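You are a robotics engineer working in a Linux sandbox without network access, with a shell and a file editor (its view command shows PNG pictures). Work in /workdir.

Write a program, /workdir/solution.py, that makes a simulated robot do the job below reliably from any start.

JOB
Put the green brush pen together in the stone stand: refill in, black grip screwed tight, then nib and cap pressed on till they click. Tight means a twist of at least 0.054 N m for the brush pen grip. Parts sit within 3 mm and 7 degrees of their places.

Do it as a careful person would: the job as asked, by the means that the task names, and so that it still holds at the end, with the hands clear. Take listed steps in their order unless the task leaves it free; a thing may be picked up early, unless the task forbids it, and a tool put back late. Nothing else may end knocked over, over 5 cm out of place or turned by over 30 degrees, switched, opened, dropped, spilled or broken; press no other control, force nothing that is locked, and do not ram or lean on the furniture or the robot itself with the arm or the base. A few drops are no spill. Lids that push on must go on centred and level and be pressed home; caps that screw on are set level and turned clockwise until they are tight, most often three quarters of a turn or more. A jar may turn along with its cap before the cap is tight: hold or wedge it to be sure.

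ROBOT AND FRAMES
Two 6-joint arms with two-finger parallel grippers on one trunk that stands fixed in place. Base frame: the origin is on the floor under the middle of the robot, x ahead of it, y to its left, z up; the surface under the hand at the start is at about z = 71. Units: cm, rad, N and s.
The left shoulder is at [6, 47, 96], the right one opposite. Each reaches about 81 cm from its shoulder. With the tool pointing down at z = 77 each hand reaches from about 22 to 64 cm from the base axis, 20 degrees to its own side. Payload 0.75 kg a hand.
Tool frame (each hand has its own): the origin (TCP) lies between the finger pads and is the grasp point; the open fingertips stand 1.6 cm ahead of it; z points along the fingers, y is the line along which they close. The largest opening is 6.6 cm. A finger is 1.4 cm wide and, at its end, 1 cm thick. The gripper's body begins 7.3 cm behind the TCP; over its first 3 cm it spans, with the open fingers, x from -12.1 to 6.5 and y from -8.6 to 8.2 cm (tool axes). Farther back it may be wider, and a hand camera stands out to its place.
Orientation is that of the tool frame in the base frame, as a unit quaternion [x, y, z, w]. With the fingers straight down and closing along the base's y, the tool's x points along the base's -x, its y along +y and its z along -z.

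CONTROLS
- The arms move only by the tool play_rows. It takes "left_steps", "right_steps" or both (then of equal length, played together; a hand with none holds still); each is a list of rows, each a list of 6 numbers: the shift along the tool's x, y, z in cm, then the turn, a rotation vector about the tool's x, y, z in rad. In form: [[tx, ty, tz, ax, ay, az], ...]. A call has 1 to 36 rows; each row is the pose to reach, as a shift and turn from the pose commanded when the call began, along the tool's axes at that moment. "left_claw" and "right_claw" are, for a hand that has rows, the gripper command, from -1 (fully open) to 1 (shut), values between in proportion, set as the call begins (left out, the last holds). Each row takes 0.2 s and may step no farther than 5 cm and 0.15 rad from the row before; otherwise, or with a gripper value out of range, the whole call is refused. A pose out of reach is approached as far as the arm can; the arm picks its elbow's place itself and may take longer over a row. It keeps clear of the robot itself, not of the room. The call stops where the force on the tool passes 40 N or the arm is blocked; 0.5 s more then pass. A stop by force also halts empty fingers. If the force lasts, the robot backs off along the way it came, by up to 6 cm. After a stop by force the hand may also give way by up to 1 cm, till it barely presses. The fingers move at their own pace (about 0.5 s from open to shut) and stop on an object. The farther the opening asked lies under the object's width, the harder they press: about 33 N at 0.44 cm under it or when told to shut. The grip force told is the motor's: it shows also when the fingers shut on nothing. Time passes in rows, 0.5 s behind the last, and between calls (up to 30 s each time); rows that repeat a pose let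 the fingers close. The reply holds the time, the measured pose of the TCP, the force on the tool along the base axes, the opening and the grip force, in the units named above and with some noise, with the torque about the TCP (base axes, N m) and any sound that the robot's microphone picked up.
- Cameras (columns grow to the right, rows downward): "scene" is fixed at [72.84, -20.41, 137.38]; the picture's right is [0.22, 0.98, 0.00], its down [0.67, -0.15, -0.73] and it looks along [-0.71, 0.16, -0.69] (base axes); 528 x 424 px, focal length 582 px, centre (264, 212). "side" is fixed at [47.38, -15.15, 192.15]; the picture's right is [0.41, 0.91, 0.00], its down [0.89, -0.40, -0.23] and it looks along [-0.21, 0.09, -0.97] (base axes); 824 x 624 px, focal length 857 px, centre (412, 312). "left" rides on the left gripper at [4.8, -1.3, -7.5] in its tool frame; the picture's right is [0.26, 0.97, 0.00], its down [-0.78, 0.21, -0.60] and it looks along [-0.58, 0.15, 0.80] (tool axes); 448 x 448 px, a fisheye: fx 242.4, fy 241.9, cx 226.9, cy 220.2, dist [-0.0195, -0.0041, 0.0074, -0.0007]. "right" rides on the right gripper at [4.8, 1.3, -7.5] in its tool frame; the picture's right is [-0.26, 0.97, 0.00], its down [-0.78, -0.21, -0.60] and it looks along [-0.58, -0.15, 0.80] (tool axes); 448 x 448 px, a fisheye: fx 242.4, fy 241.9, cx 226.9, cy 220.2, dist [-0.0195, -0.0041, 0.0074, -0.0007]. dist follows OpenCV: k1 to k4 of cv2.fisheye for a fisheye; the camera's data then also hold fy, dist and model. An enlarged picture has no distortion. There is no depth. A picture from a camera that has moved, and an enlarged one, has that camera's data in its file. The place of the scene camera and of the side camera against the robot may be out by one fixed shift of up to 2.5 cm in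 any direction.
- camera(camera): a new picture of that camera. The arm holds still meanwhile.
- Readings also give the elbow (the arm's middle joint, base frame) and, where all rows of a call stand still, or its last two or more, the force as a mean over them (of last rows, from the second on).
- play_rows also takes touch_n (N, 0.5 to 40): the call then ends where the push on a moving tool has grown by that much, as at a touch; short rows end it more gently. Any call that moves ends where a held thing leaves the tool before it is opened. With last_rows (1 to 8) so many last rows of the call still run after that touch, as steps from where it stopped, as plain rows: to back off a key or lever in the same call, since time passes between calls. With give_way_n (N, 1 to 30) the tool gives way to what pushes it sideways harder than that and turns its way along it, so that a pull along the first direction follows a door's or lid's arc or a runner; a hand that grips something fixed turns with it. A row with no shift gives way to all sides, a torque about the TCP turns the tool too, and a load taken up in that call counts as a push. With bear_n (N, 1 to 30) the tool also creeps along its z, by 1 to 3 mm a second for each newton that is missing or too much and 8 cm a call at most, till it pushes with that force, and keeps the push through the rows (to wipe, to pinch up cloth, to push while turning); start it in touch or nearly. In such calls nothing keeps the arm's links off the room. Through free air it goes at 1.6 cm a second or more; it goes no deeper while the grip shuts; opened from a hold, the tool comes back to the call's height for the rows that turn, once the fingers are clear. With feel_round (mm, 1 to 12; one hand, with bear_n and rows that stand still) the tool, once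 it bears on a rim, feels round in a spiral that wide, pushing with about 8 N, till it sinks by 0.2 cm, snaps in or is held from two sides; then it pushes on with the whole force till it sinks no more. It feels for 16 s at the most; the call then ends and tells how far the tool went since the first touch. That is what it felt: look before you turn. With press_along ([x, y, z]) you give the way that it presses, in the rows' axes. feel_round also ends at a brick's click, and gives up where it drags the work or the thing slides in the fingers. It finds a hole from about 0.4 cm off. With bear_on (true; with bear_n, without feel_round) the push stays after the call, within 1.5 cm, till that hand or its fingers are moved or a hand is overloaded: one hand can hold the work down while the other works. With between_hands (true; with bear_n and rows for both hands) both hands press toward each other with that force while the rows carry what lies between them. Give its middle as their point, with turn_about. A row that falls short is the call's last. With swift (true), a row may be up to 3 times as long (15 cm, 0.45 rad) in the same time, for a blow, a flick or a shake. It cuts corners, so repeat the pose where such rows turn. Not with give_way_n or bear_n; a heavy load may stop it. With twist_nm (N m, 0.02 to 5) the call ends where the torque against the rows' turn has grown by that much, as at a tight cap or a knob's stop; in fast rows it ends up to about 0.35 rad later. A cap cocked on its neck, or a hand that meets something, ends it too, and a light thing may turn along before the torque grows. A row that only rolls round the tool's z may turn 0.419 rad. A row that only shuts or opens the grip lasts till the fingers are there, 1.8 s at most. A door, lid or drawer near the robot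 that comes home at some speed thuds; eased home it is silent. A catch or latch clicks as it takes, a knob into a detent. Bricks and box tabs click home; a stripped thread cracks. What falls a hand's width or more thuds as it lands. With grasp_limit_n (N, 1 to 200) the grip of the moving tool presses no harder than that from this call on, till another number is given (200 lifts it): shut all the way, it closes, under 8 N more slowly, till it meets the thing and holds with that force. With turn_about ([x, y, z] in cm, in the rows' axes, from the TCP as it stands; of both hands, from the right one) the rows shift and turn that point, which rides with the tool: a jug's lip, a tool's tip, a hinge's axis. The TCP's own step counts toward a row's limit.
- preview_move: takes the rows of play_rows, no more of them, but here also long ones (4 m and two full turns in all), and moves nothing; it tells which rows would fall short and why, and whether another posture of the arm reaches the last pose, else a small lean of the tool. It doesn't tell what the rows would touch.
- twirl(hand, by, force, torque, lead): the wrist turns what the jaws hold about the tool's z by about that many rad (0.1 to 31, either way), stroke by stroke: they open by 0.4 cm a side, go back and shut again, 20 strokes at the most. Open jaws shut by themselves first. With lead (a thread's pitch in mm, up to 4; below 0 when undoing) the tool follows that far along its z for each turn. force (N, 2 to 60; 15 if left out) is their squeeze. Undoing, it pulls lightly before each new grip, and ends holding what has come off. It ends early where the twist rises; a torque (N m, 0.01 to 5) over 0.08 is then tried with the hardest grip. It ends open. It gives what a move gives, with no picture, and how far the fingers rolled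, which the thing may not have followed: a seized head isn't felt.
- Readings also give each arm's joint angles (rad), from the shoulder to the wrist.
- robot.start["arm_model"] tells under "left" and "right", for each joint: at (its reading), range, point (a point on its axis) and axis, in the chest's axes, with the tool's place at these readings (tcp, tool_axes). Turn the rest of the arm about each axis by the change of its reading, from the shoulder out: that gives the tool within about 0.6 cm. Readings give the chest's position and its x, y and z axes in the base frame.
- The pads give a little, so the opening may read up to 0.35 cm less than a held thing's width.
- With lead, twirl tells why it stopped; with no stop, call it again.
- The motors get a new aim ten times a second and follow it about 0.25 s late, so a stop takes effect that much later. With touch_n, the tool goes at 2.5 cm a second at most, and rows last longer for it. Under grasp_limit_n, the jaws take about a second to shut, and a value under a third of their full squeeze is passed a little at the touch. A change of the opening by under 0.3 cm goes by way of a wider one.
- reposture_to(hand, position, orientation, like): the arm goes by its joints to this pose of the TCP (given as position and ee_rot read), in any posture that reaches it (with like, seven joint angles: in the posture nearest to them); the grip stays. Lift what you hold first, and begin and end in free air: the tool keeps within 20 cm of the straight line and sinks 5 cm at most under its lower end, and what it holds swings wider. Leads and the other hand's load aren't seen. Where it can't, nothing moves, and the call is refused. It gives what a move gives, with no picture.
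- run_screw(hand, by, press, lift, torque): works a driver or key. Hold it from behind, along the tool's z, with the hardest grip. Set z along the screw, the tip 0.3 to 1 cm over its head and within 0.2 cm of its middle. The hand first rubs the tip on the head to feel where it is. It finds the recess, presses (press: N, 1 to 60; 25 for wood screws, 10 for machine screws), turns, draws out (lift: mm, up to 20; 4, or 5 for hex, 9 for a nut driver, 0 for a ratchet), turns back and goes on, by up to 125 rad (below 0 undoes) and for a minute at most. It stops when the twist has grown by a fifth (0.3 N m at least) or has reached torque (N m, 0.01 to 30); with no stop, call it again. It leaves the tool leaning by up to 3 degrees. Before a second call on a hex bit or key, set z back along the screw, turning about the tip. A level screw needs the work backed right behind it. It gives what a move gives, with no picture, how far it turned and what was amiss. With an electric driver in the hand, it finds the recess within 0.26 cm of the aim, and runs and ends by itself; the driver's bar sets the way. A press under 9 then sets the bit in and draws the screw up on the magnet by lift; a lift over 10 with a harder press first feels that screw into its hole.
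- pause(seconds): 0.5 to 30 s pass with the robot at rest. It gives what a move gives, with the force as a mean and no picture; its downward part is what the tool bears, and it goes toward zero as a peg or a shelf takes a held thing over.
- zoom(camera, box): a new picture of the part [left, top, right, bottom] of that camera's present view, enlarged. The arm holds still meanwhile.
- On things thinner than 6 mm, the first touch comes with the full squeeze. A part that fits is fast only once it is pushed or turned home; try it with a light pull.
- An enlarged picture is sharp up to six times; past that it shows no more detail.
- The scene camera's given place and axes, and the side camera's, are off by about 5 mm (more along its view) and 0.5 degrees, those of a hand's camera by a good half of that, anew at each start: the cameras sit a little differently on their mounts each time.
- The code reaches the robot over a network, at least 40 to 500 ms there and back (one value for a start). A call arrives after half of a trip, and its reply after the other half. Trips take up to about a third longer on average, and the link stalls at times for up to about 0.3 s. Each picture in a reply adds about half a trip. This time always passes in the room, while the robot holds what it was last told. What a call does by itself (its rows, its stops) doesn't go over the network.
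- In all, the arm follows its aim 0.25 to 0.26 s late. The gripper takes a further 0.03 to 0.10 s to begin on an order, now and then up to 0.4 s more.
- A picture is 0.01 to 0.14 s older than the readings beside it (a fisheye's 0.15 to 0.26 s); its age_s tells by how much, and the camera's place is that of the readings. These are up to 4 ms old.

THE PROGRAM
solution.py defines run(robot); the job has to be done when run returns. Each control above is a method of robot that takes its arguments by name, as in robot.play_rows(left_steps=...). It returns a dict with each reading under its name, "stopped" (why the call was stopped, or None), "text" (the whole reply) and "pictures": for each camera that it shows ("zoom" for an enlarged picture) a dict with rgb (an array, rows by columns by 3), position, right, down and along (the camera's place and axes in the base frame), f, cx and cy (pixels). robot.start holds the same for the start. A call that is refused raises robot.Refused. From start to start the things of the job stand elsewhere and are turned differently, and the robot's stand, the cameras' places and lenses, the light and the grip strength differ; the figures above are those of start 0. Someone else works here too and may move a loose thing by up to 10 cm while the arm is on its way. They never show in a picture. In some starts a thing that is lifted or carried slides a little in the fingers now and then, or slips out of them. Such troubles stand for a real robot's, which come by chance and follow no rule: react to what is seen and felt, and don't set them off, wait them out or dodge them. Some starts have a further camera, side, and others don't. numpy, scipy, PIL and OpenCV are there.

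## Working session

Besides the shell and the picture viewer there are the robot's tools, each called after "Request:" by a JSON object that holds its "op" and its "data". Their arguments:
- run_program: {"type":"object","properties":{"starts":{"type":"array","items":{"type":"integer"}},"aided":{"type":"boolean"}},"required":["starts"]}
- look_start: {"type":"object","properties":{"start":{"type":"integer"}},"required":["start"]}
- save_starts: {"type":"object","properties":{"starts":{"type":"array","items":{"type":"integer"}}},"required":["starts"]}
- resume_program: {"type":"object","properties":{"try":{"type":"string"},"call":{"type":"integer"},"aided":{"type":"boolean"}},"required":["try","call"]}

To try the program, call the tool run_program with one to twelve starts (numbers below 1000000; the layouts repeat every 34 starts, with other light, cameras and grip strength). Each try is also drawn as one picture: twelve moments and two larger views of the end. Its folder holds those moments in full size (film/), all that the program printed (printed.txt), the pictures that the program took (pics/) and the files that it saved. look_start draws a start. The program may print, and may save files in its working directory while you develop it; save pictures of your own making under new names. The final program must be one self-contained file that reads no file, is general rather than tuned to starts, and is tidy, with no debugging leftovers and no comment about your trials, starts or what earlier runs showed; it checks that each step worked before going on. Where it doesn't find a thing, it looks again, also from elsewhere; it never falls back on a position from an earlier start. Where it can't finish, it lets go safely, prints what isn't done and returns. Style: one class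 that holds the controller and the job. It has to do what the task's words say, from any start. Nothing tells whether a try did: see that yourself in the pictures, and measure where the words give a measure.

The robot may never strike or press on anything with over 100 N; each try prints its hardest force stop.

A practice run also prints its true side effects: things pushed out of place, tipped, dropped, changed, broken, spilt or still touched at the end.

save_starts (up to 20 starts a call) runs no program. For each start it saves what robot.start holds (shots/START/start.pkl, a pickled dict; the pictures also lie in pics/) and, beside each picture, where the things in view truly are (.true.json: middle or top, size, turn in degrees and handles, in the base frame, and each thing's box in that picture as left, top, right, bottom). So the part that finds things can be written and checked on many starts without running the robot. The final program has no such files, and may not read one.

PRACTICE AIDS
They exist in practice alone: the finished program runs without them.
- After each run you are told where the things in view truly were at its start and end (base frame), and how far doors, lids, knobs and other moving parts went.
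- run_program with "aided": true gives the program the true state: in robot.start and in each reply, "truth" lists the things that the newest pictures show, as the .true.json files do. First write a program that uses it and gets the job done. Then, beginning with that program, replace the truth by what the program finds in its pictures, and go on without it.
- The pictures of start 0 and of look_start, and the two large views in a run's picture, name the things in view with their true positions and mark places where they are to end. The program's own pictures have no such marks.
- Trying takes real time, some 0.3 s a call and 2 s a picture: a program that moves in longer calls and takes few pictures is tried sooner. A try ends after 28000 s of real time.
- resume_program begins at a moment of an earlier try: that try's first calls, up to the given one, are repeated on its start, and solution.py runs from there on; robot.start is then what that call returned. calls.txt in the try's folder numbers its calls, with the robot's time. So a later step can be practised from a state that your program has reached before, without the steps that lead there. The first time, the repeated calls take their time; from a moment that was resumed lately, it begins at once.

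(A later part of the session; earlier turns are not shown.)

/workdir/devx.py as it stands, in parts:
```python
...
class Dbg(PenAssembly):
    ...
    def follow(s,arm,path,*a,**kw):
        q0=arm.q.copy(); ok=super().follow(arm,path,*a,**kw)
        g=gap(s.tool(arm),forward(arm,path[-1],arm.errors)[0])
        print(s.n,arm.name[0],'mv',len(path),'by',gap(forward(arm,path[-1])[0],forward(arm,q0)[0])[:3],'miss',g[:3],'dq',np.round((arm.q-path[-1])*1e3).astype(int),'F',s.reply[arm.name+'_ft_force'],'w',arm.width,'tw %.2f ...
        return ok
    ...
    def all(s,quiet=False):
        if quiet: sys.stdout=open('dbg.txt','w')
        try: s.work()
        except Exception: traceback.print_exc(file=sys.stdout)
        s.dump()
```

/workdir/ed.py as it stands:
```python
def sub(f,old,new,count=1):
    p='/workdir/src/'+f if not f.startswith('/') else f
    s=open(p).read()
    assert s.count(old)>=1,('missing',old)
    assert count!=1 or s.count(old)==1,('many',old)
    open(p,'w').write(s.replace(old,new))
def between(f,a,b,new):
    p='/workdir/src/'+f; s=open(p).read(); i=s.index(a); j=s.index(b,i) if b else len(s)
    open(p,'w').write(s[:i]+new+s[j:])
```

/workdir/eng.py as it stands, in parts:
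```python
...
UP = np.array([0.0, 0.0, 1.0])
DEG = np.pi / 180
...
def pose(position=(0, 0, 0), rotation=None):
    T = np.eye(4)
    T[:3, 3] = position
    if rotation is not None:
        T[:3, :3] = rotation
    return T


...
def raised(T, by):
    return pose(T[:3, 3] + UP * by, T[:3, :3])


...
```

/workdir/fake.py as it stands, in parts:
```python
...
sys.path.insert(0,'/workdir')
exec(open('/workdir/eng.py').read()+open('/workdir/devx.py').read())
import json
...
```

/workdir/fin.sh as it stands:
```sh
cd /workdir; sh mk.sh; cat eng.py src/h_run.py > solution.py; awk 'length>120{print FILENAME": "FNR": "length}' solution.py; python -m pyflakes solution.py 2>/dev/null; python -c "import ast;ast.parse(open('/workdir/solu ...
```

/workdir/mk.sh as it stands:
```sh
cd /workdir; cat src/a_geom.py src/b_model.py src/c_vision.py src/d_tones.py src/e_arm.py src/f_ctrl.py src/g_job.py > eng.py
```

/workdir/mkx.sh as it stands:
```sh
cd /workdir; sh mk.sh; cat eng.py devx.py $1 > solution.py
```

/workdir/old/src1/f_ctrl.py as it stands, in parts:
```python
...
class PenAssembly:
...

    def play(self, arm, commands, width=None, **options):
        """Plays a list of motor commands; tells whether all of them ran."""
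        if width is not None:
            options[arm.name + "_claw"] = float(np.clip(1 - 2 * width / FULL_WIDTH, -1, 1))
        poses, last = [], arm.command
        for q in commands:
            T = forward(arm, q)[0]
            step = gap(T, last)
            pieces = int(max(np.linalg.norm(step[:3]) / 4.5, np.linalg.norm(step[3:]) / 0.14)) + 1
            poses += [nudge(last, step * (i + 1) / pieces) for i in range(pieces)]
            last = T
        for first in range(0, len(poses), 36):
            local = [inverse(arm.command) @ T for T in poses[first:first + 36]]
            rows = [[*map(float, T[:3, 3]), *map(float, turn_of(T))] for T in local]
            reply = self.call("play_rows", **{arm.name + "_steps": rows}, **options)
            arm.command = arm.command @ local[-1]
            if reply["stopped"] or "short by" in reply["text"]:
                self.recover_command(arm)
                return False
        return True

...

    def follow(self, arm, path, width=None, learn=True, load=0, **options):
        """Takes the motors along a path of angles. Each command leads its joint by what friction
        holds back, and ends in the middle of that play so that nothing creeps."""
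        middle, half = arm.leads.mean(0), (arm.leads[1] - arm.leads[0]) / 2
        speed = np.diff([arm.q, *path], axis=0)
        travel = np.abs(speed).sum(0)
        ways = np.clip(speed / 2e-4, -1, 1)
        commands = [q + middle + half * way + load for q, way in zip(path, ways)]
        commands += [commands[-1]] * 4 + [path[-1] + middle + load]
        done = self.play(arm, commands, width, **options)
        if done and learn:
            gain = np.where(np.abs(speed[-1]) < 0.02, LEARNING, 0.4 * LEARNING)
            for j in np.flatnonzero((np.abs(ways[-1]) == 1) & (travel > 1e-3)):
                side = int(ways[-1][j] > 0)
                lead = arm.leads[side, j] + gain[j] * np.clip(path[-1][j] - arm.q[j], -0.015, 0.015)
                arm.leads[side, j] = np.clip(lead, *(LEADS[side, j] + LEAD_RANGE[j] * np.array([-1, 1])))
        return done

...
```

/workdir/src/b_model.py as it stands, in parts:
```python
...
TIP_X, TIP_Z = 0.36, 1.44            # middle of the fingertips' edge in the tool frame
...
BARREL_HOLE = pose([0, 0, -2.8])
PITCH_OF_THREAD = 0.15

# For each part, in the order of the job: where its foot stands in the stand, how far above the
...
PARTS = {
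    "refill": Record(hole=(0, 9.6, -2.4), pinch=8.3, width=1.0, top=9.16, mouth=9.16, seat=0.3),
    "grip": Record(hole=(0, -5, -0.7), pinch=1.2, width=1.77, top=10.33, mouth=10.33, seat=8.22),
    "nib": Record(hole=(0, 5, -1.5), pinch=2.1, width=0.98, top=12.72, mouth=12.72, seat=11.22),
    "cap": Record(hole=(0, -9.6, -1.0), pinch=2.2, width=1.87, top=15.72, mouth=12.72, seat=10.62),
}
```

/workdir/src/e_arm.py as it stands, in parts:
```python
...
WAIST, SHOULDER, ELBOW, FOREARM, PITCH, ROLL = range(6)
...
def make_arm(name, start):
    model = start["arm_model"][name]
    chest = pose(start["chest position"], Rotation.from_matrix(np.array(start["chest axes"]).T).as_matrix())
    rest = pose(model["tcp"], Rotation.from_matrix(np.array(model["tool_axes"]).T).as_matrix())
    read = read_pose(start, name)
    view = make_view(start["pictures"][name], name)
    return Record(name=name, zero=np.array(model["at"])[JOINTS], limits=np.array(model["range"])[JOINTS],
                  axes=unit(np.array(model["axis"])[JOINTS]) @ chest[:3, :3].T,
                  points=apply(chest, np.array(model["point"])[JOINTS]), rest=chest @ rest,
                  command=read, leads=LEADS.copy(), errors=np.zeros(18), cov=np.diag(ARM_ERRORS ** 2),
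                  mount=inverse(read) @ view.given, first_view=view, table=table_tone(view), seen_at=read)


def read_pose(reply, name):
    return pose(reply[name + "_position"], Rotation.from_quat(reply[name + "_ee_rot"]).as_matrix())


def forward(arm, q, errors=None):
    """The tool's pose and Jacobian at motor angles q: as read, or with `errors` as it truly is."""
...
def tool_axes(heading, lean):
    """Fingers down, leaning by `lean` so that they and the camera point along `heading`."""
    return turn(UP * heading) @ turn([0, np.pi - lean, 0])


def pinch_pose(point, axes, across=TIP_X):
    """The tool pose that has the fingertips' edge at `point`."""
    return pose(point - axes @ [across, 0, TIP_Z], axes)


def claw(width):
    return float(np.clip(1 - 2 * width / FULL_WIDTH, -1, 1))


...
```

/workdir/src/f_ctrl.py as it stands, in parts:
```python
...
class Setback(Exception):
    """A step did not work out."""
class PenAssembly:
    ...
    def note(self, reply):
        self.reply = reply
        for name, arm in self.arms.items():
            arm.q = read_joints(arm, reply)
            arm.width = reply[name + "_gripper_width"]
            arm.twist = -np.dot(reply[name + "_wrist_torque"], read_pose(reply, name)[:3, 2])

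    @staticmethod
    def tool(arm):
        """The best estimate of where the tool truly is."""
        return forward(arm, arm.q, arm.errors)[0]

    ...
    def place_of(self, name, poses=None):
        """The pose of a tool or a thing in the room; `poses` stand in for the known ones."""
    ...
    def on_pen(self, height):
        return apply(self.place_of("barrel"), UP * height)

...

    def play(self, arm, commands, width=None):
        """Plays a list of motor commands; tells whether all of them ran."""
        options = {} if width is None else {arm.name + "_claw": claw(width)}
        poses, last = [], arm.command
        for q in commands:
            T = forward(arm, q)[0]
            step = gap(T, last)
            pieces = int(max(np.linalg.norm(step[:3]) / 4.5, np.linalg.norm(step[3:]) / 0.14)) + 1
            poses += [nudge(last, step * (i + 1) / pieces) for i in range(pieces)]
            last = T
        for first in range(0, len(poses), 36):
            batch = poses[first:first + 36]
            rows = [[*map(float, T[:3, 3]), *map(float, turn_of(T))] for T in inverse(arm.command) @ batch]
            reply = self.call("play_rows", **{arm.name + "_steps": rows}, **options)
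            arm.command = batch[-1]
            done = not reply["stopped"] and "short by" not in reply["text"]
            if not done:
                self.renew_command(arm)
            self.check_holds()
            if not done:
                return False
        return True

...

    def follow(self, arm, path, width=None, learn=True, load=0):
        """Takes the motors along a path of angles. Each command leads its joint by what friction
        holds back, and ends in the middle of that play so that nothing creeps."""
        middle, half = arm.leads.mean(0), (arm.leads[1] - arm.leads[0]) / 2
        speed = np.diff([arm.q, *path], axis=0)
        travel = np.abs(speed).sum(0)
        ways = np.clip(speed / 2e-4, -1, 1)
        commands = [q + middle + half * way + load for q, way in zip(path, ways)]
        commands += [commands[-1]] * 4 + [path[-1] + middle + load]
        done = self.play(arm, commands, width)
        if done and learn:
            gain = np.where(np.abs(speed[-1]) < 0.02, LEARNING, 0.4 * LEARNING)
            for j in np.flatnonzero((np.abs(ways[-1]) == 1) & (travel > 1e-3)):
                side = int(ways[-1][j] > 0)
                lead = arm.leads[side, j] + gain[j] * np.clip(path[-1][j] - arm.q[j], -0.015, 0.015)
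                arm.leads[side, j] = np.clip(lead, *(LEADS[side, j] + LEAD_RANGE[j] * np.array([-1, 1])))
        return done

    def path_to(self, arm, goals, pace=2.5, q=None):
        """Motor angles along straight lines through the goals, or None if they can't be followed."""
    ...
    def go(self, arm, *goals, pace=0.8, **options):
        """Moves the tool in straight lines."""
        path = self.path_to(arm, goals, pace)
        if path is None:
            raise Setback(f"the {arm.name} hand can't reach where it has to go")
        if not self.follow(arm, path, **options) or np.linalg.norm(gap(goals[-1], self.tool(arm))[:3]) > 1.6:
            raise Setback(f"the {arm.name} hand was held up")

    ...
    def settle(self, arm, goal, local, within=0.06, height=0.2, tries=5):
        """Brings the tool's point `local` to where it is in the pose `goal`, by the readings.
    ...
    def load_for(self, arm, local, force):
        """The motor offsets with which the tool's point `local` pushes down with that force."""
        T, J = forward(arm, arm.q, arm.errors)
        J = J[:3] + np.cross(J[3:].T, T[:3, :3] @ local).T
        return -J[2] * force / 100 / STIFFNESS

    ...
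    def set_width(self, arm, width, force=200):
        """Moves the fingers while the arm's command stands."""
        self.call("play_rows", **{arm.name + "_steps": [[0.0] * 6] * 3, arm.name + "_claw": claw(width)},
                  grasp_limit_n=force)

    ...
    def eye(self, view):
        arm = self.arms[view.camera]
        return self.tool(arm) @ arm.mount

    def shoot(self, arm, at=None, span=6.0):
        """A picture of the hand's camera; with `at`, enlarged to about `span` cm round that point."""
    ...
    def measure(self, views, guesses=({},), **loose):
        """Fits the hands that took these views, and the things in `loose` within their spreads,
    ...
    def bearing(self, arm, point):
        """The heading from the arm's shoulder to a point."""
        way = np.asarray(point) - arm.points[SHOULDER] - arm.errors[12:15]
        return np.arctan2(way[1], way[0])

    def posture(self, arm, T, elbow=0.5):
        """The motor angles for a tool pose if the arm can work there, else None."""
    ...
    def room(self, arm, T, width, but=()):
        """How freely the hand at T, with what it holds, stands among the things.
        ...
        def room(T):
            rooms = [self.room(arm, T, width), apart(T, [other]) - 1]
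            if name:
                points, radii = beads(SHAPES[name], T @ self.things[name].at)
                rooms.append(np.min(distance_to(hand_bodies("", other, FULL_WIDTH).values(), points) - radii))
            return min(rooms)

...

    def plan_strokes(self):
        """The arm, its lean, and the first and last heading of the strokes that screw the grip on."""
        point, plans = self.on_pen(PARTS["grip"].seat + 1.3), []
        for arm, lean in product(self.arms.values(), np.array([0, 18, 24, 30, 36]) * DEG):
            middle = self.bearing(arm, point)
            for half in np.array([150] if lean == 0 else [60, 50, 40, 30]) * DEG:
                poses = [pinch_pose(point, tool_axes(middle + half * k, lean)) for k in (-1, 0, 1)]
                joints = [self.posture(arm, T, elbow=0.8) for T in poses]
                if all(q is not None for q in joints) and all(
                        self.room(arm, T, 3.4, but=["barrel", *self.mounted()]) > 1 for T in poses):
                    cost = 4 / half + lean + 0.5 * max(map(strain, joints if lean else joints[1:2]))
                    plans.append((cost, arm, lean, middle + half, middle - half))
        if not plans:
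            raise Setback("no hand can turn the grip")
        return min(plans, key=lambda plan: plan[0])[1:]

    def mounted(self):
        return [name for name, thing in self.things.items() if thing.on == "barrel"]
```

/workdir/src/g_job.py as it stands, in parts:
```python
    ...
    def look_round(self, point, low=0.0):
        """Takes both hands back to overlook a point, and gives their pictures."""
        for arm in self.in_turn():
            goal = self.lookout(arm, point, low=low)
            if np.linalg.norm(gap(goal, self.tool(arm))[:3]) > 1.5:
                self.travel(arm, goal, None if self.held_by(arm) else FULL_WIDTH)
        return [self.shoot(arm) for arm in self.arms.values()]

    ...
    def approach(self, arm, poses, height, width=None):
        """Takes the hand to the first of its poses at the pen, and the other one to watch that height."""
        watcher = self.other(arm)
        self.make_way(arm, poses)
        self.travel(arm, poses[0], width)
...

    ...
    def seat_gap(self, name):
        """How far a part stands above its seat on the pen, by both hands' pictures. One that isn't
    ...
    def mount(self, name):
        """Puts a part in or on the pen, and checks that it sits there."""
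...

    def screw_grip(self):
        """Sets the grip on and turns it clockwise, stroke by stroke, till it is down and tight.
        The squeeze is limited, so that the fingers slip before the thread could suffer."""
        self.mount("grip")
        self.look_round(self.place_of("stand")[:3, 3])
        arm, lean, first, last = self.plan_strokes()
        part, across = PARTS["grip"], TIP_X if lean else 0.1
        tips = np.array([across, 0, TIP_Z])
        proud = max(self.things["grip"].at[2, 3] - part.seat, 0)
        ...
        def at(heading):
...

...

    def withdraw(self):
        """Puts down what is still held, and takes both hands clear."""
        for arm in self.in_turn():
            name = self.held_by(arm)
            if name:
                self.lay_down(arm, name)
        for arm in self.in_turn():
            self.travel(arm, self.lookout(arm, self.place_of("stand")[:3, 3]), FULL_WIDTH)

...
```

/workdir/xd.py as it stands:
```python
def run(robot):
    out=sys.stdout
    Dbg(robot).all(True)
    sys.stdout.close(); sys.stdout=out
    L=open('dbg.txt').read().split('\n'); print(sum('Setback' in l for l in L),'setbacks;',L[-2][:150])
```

```bash
cd /workdir && python - <<'E'
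from ed import *
sub('f_ctrl.py','''    def play(self, arm, commands, width=None):
        """Plays a list of motor commands; tells whether all of them ran."""
        options = {} if width is None else {arm.name + "_claw": claw(width)}
''','''    def play(self, arm, commands, width=None, **options):
        """Plays a list of motor commands; tells whether all of them ran."""
        if width is not None:
            options[arm.name + "_claw"] = claw(width)
''')
sub('f_ctrl.py','''            arm.command = batch[-1]
            done = not reply["stopped"] and''','''            arm.command, arm.stopped = batch[-1], reply["stopped"] or ""
            done = not arm.stopped and''')
sub('f_ctrl.py','def follow(self, arm, path, width=None, learn=True, load=0):','def follow(self, arm, path, width=None, learn=True, load=0, **options):')
sub('f_ctrl.py','done = self.play(arm, commands, width)','done = self.play(arm, commands, width, **options)')
sub('e_arm.py','command=read, leads=','command=read, stopped="", leads=')
sub('f_ctrl.py','''            arm.twist = -np.dot(reply[name + "_wrist_torque"], read_pose(reply, name)[:3, 2])
''','')
between('f_ctrl.py','    def plan_strokes(self):','    def mounted(self):','''    def plan_strokes(self):
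        """The arm, its lean, and the headings between which it strokes to screw the grip on.
        An upright hand needs only roll; it holds the pen near the roll's axis."""
        point, plans = self.on_pen(PARTS["grip"].seat + 1.3), []
        for arm, lean in product(self.arms.values(), np.array([0, 18, 24, 30, 36]) * DEG):
            middle = self.bearing(arm, point)
            for half in np.array([150] if lean == 0 else [60, 50, 40, 30]) * DEG:
                poses = [pinch_pose(point, tool_axes(middle + half * k, lean)) for k in (-1, 0, 1)]
                joints = [self.posture(arm, T, elbow=0.8) for T in poses]
                if all(q is not None for q in joints) and all(
                        self.room(arm, T, 3.4, but=["barrel", *self.mounted()]) > 1 for T in poses):
                    plans.append(Record(cost=4 / half + lean + 0.5 * max(map(strain, joints if lean else joints[1:2])),
                                        arm=arm, lean=lean, first=middle + half, middle=middle, last=middle - half,
                                        tips=np.array([TIP_X if lean else 0.1, 0, TIP_Z])))
        if not plans:
            raise Setback("no hand can turn the grip")
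        return min(plans, key=lambda plan: plan.cost)

''')
between('g_job.py','    def screw_grip(self):','    def withdraw(self):','''    def stroke_pose(self, plan, heading):
        return pinch_pose(self.on_pen(PARTS["grip"].seat + 1.4), tool_axes(heading, plan.lean), plan.tips[0])

    def stroke_heading(self, plan):
        """The heading that the screwing hand has now."""
        y = self.tool(plan.arm)[:3, 1]
        return plan.middle + (np.arctan2(-y[0], y[1]) - plan.middle + np.pi) % (2 * np.pi) - np.pi

    def swing(self, plan, end, **options):
        """Turns the screwing hand about the pen to a heading; tells whether it got there."""
        arm, start = plan.arm, self.stroke_heading(plan)
        headings = np.linspace(start, end, int(abs(end - start) / (0.1 if plan.lean else 0.135)) + 2)[1:]
        if plan.lean:
            path = self.path_to(arm, [self.stroke_pose(plan, heading) for heading in headings], 2.6)
        else:
            roll = np.eye(6)[ROLL] * np.sign(forward(arm, arm.q)[1][5, ROLL])
            path = arm.q + np.outer(headings - start, roll)
        if path is None:
            raise Setback("the hand can't turn about the pen")
        return self.follow(arm, path, learn=False, **options)

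    def stroke(self, plan, span, squeeze):
        """Takes a new hold of the grip and turns it clockwise by up to `span`. Gives how far the
        hand turned, and whether the twist of a tight grip stopped it."""
        arm = plan.arm
        if not self.swing(plan, plan.first):
            raise Setback("the hand was held up on its way round the grip")
        self.measure([self.shoot(arm)])
        self.settle(arm, self.stroke_pose(plan, plan.first), plan.tips, within=0.12 if plan.lean else 0.06, height=0.3)
        self.set_width(arm, 0, force=squeeze)
        try:
            if abs(arm.width - PARTS["grip"].width) > 0.4:
                raise Setback("the fingers missed the grip")
            self.swing(plan, max(plan.first - span, plan.last), load=self.load_for(arm, plan.tips, 2), twist_nm=TIGHT)
            tight = "torque grew" in arm.stopped
            if not arm.stopped:
                self.follow(arm, [arm.q], learn=False)
        finally:
            self.set_width(arm, 3.6)
        return plan.first - self.stroke_heading(plan), tight

    def screw_grip(self):
        """Sets the grip on and turns it, stroke by stroke, till two strokes in a row find it tight.
        The squeeze is limited, so that the fingers slip before the thread could suffer."""
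        self.mount("grip")
        self.look_round(self.place_of("stand")[:3, 3])
        plan, grip, seat = self.plan_strokes(), self.things["grip"], PARTS["grip"].seat
        arm, over = plan.arm, raised(self.stroke_pose(plan, plan.middle), 4.5)
        poses = [self.stroke_pose(plan, heading) for heading in np.linspace(plan.first, plan.last, 13)]
        self.approach(arm, [over, *poses], seat + 1, 3.6)
        self.measure([self.shoot(arm)])
        self.settle(arm, raised(self.stroke_pose(plan, plan.middle), 4.5), plan.tips, within=0.3, height=0.8)
        self.go(arm, self.stroke_pose(plan, plan.middle))
        left, stops = max(grip.at[2, 3] - seat, 0) / THREAD_LEAD, 0
        for _ in range(40):
            turned, tight = self.stroke(plan, 1 if stops else max(left, 1), 20 + 2 * max(-left - 2, 0))
            left, stops = left - turned, stops + 1 if tight else 0
            grip.at = pose(UP * (seat + max(left, 0) * THREAD_LEAD))
            if stops == 2 or left < -12:
                break
        self.go(arm, raised(self.tool(arm), 4), pace=1.2)
        if stops < 2:
            raise Setback("the grip doesn't get tight")
        if self.seat_gap("grip") > 0.15:
            raise Setback("the grip is not down")
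        grip.at = pose(UP * seat)
        print(f"The grip is screwed down and holds against {TIGHT} N m.")

''')
sub('b_model.py','PITCH_OF_THREAD = 0.15\n','THREAD_LEAD = 0.15 / (2 * np.pi)     # cm per rad\nTIGHT = 0.07                         # N m, with a margin over the 0.054 that are asked for\n')
sub('/workdir/devx.py',",'tw %.2f'%arm.twist","")
E
grep -n "twist\|PITCH_OF" src/*.py fake.py | cut -c1-170; sh fin.sh; sed -n 1,200p fake.py
```

```text
src/g_job.py:274:        hand turned, and whether the twist of a tight grip stopped it."""
src/g_job.py:284:            self.swing(plan, max(plan.first - span, plan.last), load=self.load_for(arm, plan.tips, 2), twist_nm=TIGHT)
fake.py:19:            a.leads=LEADS+s.rng.normal(size=(2,6))*LEAD_RANGE*.25; a.qc=a.q+a.leads.mean(0); a.command=forward(a,a.qc)[0]; a.twist=0
fake.py:25:            r.update({h+'_position':T[:3,3].round(2),h+'_ee_rot':Rotation.from_matrix(T[:3,:3]).as_quat().round(3),h+'_joint angles':(q/.00153).round()*.00153,
fake.py:51:            if z<8.22: z=8.22; a.twist=.12
fake.py:73:            a.screwing=0; a.twist=0
 1666 10491 85099 solution.py
# crude stand-in for the robot: kinematics + dead band + ray-cast pictures
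import sys,copy,os
sys.path.insert(0,'/workdir')
exec(open('/workdir/eng.py').read()+open('/workdir/devx.py').read())
import json
def angle(a,b): return float(np.arccos(np.clip(unit(a)@unit(b),-1,1)))
class Fake:
    class Refused(Exception): pass
    def __init__(s,n,events={}):
        st=pickle.load(open(f'/workdir/shots/{n}/start.pkl','rb')); s.rng=np.random.default_rng(n); s.events=dict(events)
        tr={t['name']:t for c in ('left','right','scene') for t in json.load(open(f'/workdir/shots/{n}/pics/000_{c}.true.json'))['things']}
        s.w=PenAssembly(Record(start=st)); w=s.w; b=tr['brush pen barrel']['centre']; s.st=st; s.clock=0; s.heard=''; s.calls=0; s.pics=0
        w.things={"stand":Record(on=None,at=pose([b[0],b[1],75.6])),"barrel":Record(on="stand",at=BARREL_HOLE),**{k:Record(on="stand",at=pose(p.hole)) for k,p in PARTS.items()}}
        g=tr['brush pen grip']; c=np.array(g['centre'])-[b[0],b[1],75.6]
        if g['tilt']>45: ax=unit([np.cos(.05),np.sin(.05),-.02]); w.things['grip'].at=pose(np.r_[c[:2],.9]-ax*2.25,align(UP,ax))
        elif abs(c[0])>1: w.things['grip'].at=pose(c-UP*2.25,turn([.03,.04,0]))
        for a in w.arms.values():
            a.errors=s.rng.normal(size=18)*ARM_ERRORS*np.r_[[.7]*6,[.5]*6,[.4]*3,.3,.3,.1]; a.given=a.mount.copy(); a.mount=nudge(a.mount,s.rng.normal(size=6)*[.2,.15,.3,.003,.003,.003])
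            a.leads=LEADS+s.rng.normal(size=(2,6))*LEAD_RANGE*.25; a.qc=a.q+a.leads.mean(0); a.command=forward(a,a.qc)[0]; a.twist=0
        s.start={**st,**s.read(),'pictures':{h:s.picture(h) for h in HANDS}}
    def read(s):
        r={'stopped':None,'text':s.heard,'clock':round(s.clock,1),'pictures':{}}; s.heard=''; s.calls+=1
        for h,a in s.w.arms.items():
            T=forward(a,a.q)[0]; q=np.zeros(7); q[JOINTS]=a.q
            r.update({h+'_position':T[:3,3].round(2),h+'_ee_rot':Rotation.from_matrix(T[:3,:3]).as_quat().round(3),h+'_joint angles':(q/.00153).round()*.00153,h+'_gripper_width':round(a.width,2),h+'_wrist_torque':-a.twist*T[:3,2],h+'_ft_force':[]})
        return r
    def picture(s,h,box=None):
        a=s.w.arms[h]; p=dict(s.st['pictures'][h]); G=forward(a,a.q)[0]@a.given; s.pics+=1
        p.update(position=G[:3,3],right=G[:3,0],down=G[:3,1],along=G[:3,2])
        if box is not None:
            r=rays(a.first_view,np.array(box).reshape(2,2)); r=r[:,:2]/r[:,2:]; f=448/max(r[1]-r[0]); m=r.mean(0)
            p={k:v for k,v in p.items() if k not in('fy','dist','model')}; p.update(f=f,cx=224-f*m[0],cy=224-f*m[1])
        v=make_view(p,h); g=np.stack(np.meshgrid(np.arange(448.),np.arange(448.)),-1).reshape(-1,2)
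        eye=s.w.tool(a)@a.mount; d=rays(v,g); sc=s.w.scene()
        dep,body,mat=cast(sc,eye,d); im=np.array(COLOURS,float)[mat]
        P=apply(inverse(s.w.place_of('stand'))@eye,d*np.where(np.isfinite(dep),dep,0)[:,None]); st=mat==STONE
        im[st&(P[:,2]<-.01)]*=.7; im[st&(np.hypot(P[:,0]+5,np.maximum(np.abs(P[:,1])-8.85,0))<1.03)&(P[:,2]>-.01)]*=.75
        p['rgb']=np.clip(cv2.GaussianBlur(im.reshape(448,448,3),(0,0),.8)+s.rng.normal(size=(448,448,3))*2,0,255).astype(np.uint8)
        return p
    def camera(s,camera): return {'stopped':None,'text':'','pictures':{camera:s.picture(camera)}}
    def zoom(s,camera,box): return {'stopped':None,'text':'','pictures':{'zoom':s.picture(camera,box)}}
    def reposture_to(s,hand,position,orientation,like):
        a=s.w.arms[hand]; a.command=pose(position,Rotation.from_quat(orientation).as_matrix()); s.step(a,a.command); s.clock+=1; return s.read()
    def pen(s,n): return inverse(s.w.place_of('barrel'))@s.w.place_of(n)
    def step(s,a,T):
        w=s.w; q=joints_for(a,T,a.qc)
        if q is None: print('FAKE out of reach'); return
        a.qc=q; old=a.q.copy(); before=w.tool(a); a.q=np.clip(a.q,q-a.leads[1],q-a.leads[0]); s.clock+=.2; n=w.held_by(a)
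        if getattr(a,'screwing',0):
            g=w.things['grip']; by=-gap(w.tool(a),before)[5]; z=g.at[2,3]-by*.15/2/np.pi
            if z<8.22: z=8.22; a.twist=.12
            g.at=pose(UP*z)
        elif n:
            P=s.pen(n); p=PARTS[n]; off=np.linalg.norm(P[:2,3]); floor=p.seat+(.45 if n=='grip' else 0) if off<.25 or getattr(a,'inn',0) else p.mouth
            if off<1.2 and P[2,3]<p.mouth and not getattr(a,'inn',0): print('FAKE enters %s off %.3f tilt %.1f'%(n,off,angle(P[:3,2],UP)/DEG)); a.inn=off<.25
            if off<1.2 and P[2,3]<floor:
                k=np.clip((s.penz(a,n,old)-floor)/(s.penz(a,n,old)-P[2,3]+1e-9),0,1); a.q=old+(a.q-old)*k
                if a.inn and n in('nib','cap') and not getattr(a,'snapped',0)==n: s.heard='heard: snap'; a.snapped=n
        touch=[k for k in w.things if k in PARTS or k=='barrel']
        for k in touch:
            if k!=n:
                pts,r=beads(SHAPES[k],w.place_of(k)); d=np.min(distance_to(list(hand_bodies('',w.tool(a),a.width).values()),pts)-r)
                if d<-.02 and not getattr(a,'screwing',0): print('FAKE TOUCH',a.name,k,round(d,2))
        o=w.other(a); d=apart(w.tool(a),[w.tool(o)])
        if d<1: print('FAKE HANDS',round(d,2))
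        sk=skin(hand_bodies('',w.tool(a),a.width).values()); d=min(distance_to([(SHAPES['stand'],w.place_of('stand'))],sk).min(),sk[:,2].min()-71)
        if d<0: print('FAKE STAND/TABLE',round(d,2))
    def penz(s,a,n,q):
        return (inverse(s.w.place_of('barrel'))@forward(a,q,a.errors)[0]@s.w.things[n].at)[2,3]
    def fingers(s,a,c):
        w=s.w; want=(1-c)/2*6.6; n=w.held_by(a)
        if want>a.width+.2:
            a.screwing=0; a.twist=0
            if n:
                P=s.pen(n); a.inn=0
                if np.linalg.norm(P[:2,3])<.6 and P[2,3]<PARTS[n].mouth: w.things[n]=Record(on='barrel',at=pose(UP*(PARTS[n].seat if n=='refill' else P[2,3])))
                else:
                    T=w.place_of(n); print('FAKE laid',n,T[:3,3],T[:3,2]); ax=unit(T[:3,2]*[1,1,0]+1e-6)
                    w.put(n,'stand',pose([*(T[:2,3]+s.rng.normal(size=2)*.3),71+PARTS[n].width/2],align(UP,ax)))
            a.width=want
        elif not n and not getattr(a,'screwing',0):
            a.width=want
            for k in PARTS:
                if want>PARTS[k].width or w.things[k].on in w.arms or k=='refill' and w.things['grip'].on=='barrel': continue
                L=inverse(w.place_of(k))@w.tool(a); t=apply(L,[TIP_X,0,TIP_Z])
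                if np.hypot(*t[:2])<.8 and 0<t[2]<SHAPES[k].cones[-1][2]:
                    print('FAKE pinch',k,t); a.width=PARTS[k].width-.1
                    if w.things[k].on=='barrel' and k=='grip': a.screwing=1; break
                    w.put(k,a.name,w.place_of(k)); at=w.things[k].at; at[1,3]-=apply(at,UP*t[2])[1]
                    w.things[k].at=at@pose(UP*t[2],turn([0,s.rng.normal()*.04,0]))@pose(-UP*t[2]); break
    def play_rows(s,**kw):
        for h,a in s.w.arms.items():
            if h+'_steps' in kw:
                rows=np.array(kw[h+'_steps']); assert 1<=len(rows)<=36
                last=np.eye(4)
                for r in rows:
                    T=pose(r[:3],turn(r[3:])); d=inverse(last)@T; last=T; ro=turn_of(d)
                    if np.linalg.norm(d[:3,3])>5 or np.linalg.norm(ro)>.15: raise s.Refused('row too long')
                if h+'_claw' in kw: s.fingers(a,kw[h+'_claw'])
                for r in rows: s.step(a,a.command@pose(r[:3],turn(r[3:])))
                a.command=a.command@last
        s.clock+=1
        for k in list(s.events):
            if s.events[k](s): del s.events[k]
        return s.read()
if __name__=='__main__':
    n=int(sys.argv[1]); os.makedirs(f'/tmp/fk/{n}',exist_ok=True); os.chdir(f'/tmp/fk/{n}'); os.system('rm -rf ov st')
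    f=Fake(n); t=time.time(); Dbg(f).all()
    print('END',{k:(v.on,v.at[:3,3]) for k,v in f.w.things.items() if k in PARTS},'calls',f.calls,'pics',f.pics,'clock',round(f.clock),'real',round(time.time()-t))
```

```bash
cd /workdir
cat st.py; sh mkx.sh xd.py
```

```text
import sys,glob,re,pickle,numpy as np
for d in sorted(glob.glob(f'/workdir/runs/{int(sys.argv[1]):03d}_*')):
    T=open(d+'/dbg.txt').read(); L=pickle.load(open(d+'/log.pkl','rb')); lines=T.split('\n')
    tr=[(i,{t['name']:t for t in r['truth']}) for i,(c,k,r) in enumerate(L) if r.get('truth')]
    g=[(i,t['brush pen grip']['yaw']) for i,t in tr if 'brush pen grip' in t and abs(t['brush pen grip']['centre'][2]-83.45)<.26 and t['brush pen grip'].get('tilt',0)<9]
    a=[int(l.split()[0]) for l in lines if '>> plan_strokes' in l]
    yaw=(g[-1][1]-[y for i,y in g if i>=a[0]][0]+180)%360-180 if a and g else None
    tw=[l.split()[-1] for l in T[T.find('>> plan_strokes'):T.find('>> screw_grip')].split('\n') if ' mv ' in l and re.search(r' w 1\.\d+ ',l) and ' mv 1 ' not in l]
    F=max(np.linalg.norm(r[h+'_ft_force']) for c,k,r in L if 'left_position' in r for h in('left','right'))
    tips={}
    for l in lines:
        m=re.match(r'\s+(\w+) \[.*tips at \[(.*?)\] axis in tool \[(.*?)\]',l)
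        if m: tips.setdefault(m[1],[]).append([float(x) for x in (m[2]+' '+m[3]).split()])
    print(d[-2:] if 0 else d.split('start')[1],'lean',re.findall(r"plan_strokes -> \('(.)\w+', ([\d.]+)",T),'dyaw',yaw,'tw',' '.join(tw[-7:]),'heard',re.findall(r'heard: ([^\']*)',T),'F%.0f'%F,'insF',T.count('-> False cpu 0'),'BAD',T.count('BAD'),'setb',T.count('Setback'))
    print('     gaps',re.findall(r'seat_gap \w+ -> (\S+)',T),'minshare',[min([float(x) for x in re.findall(rf'inspect {n} .* -> (\S+)',T)] or [9]) for n in('refill','grip','nib','cap')])
    print('     tips',' '.join(f"{k}:{len(v)//2} x{v[1][0]:.2f} z{v[1][2]:.2f}>{v[-1][2]:.2f} a{v[1][3]:.0f}>{v[-1][3]:.0f}" for k,v in tips.items()))
```

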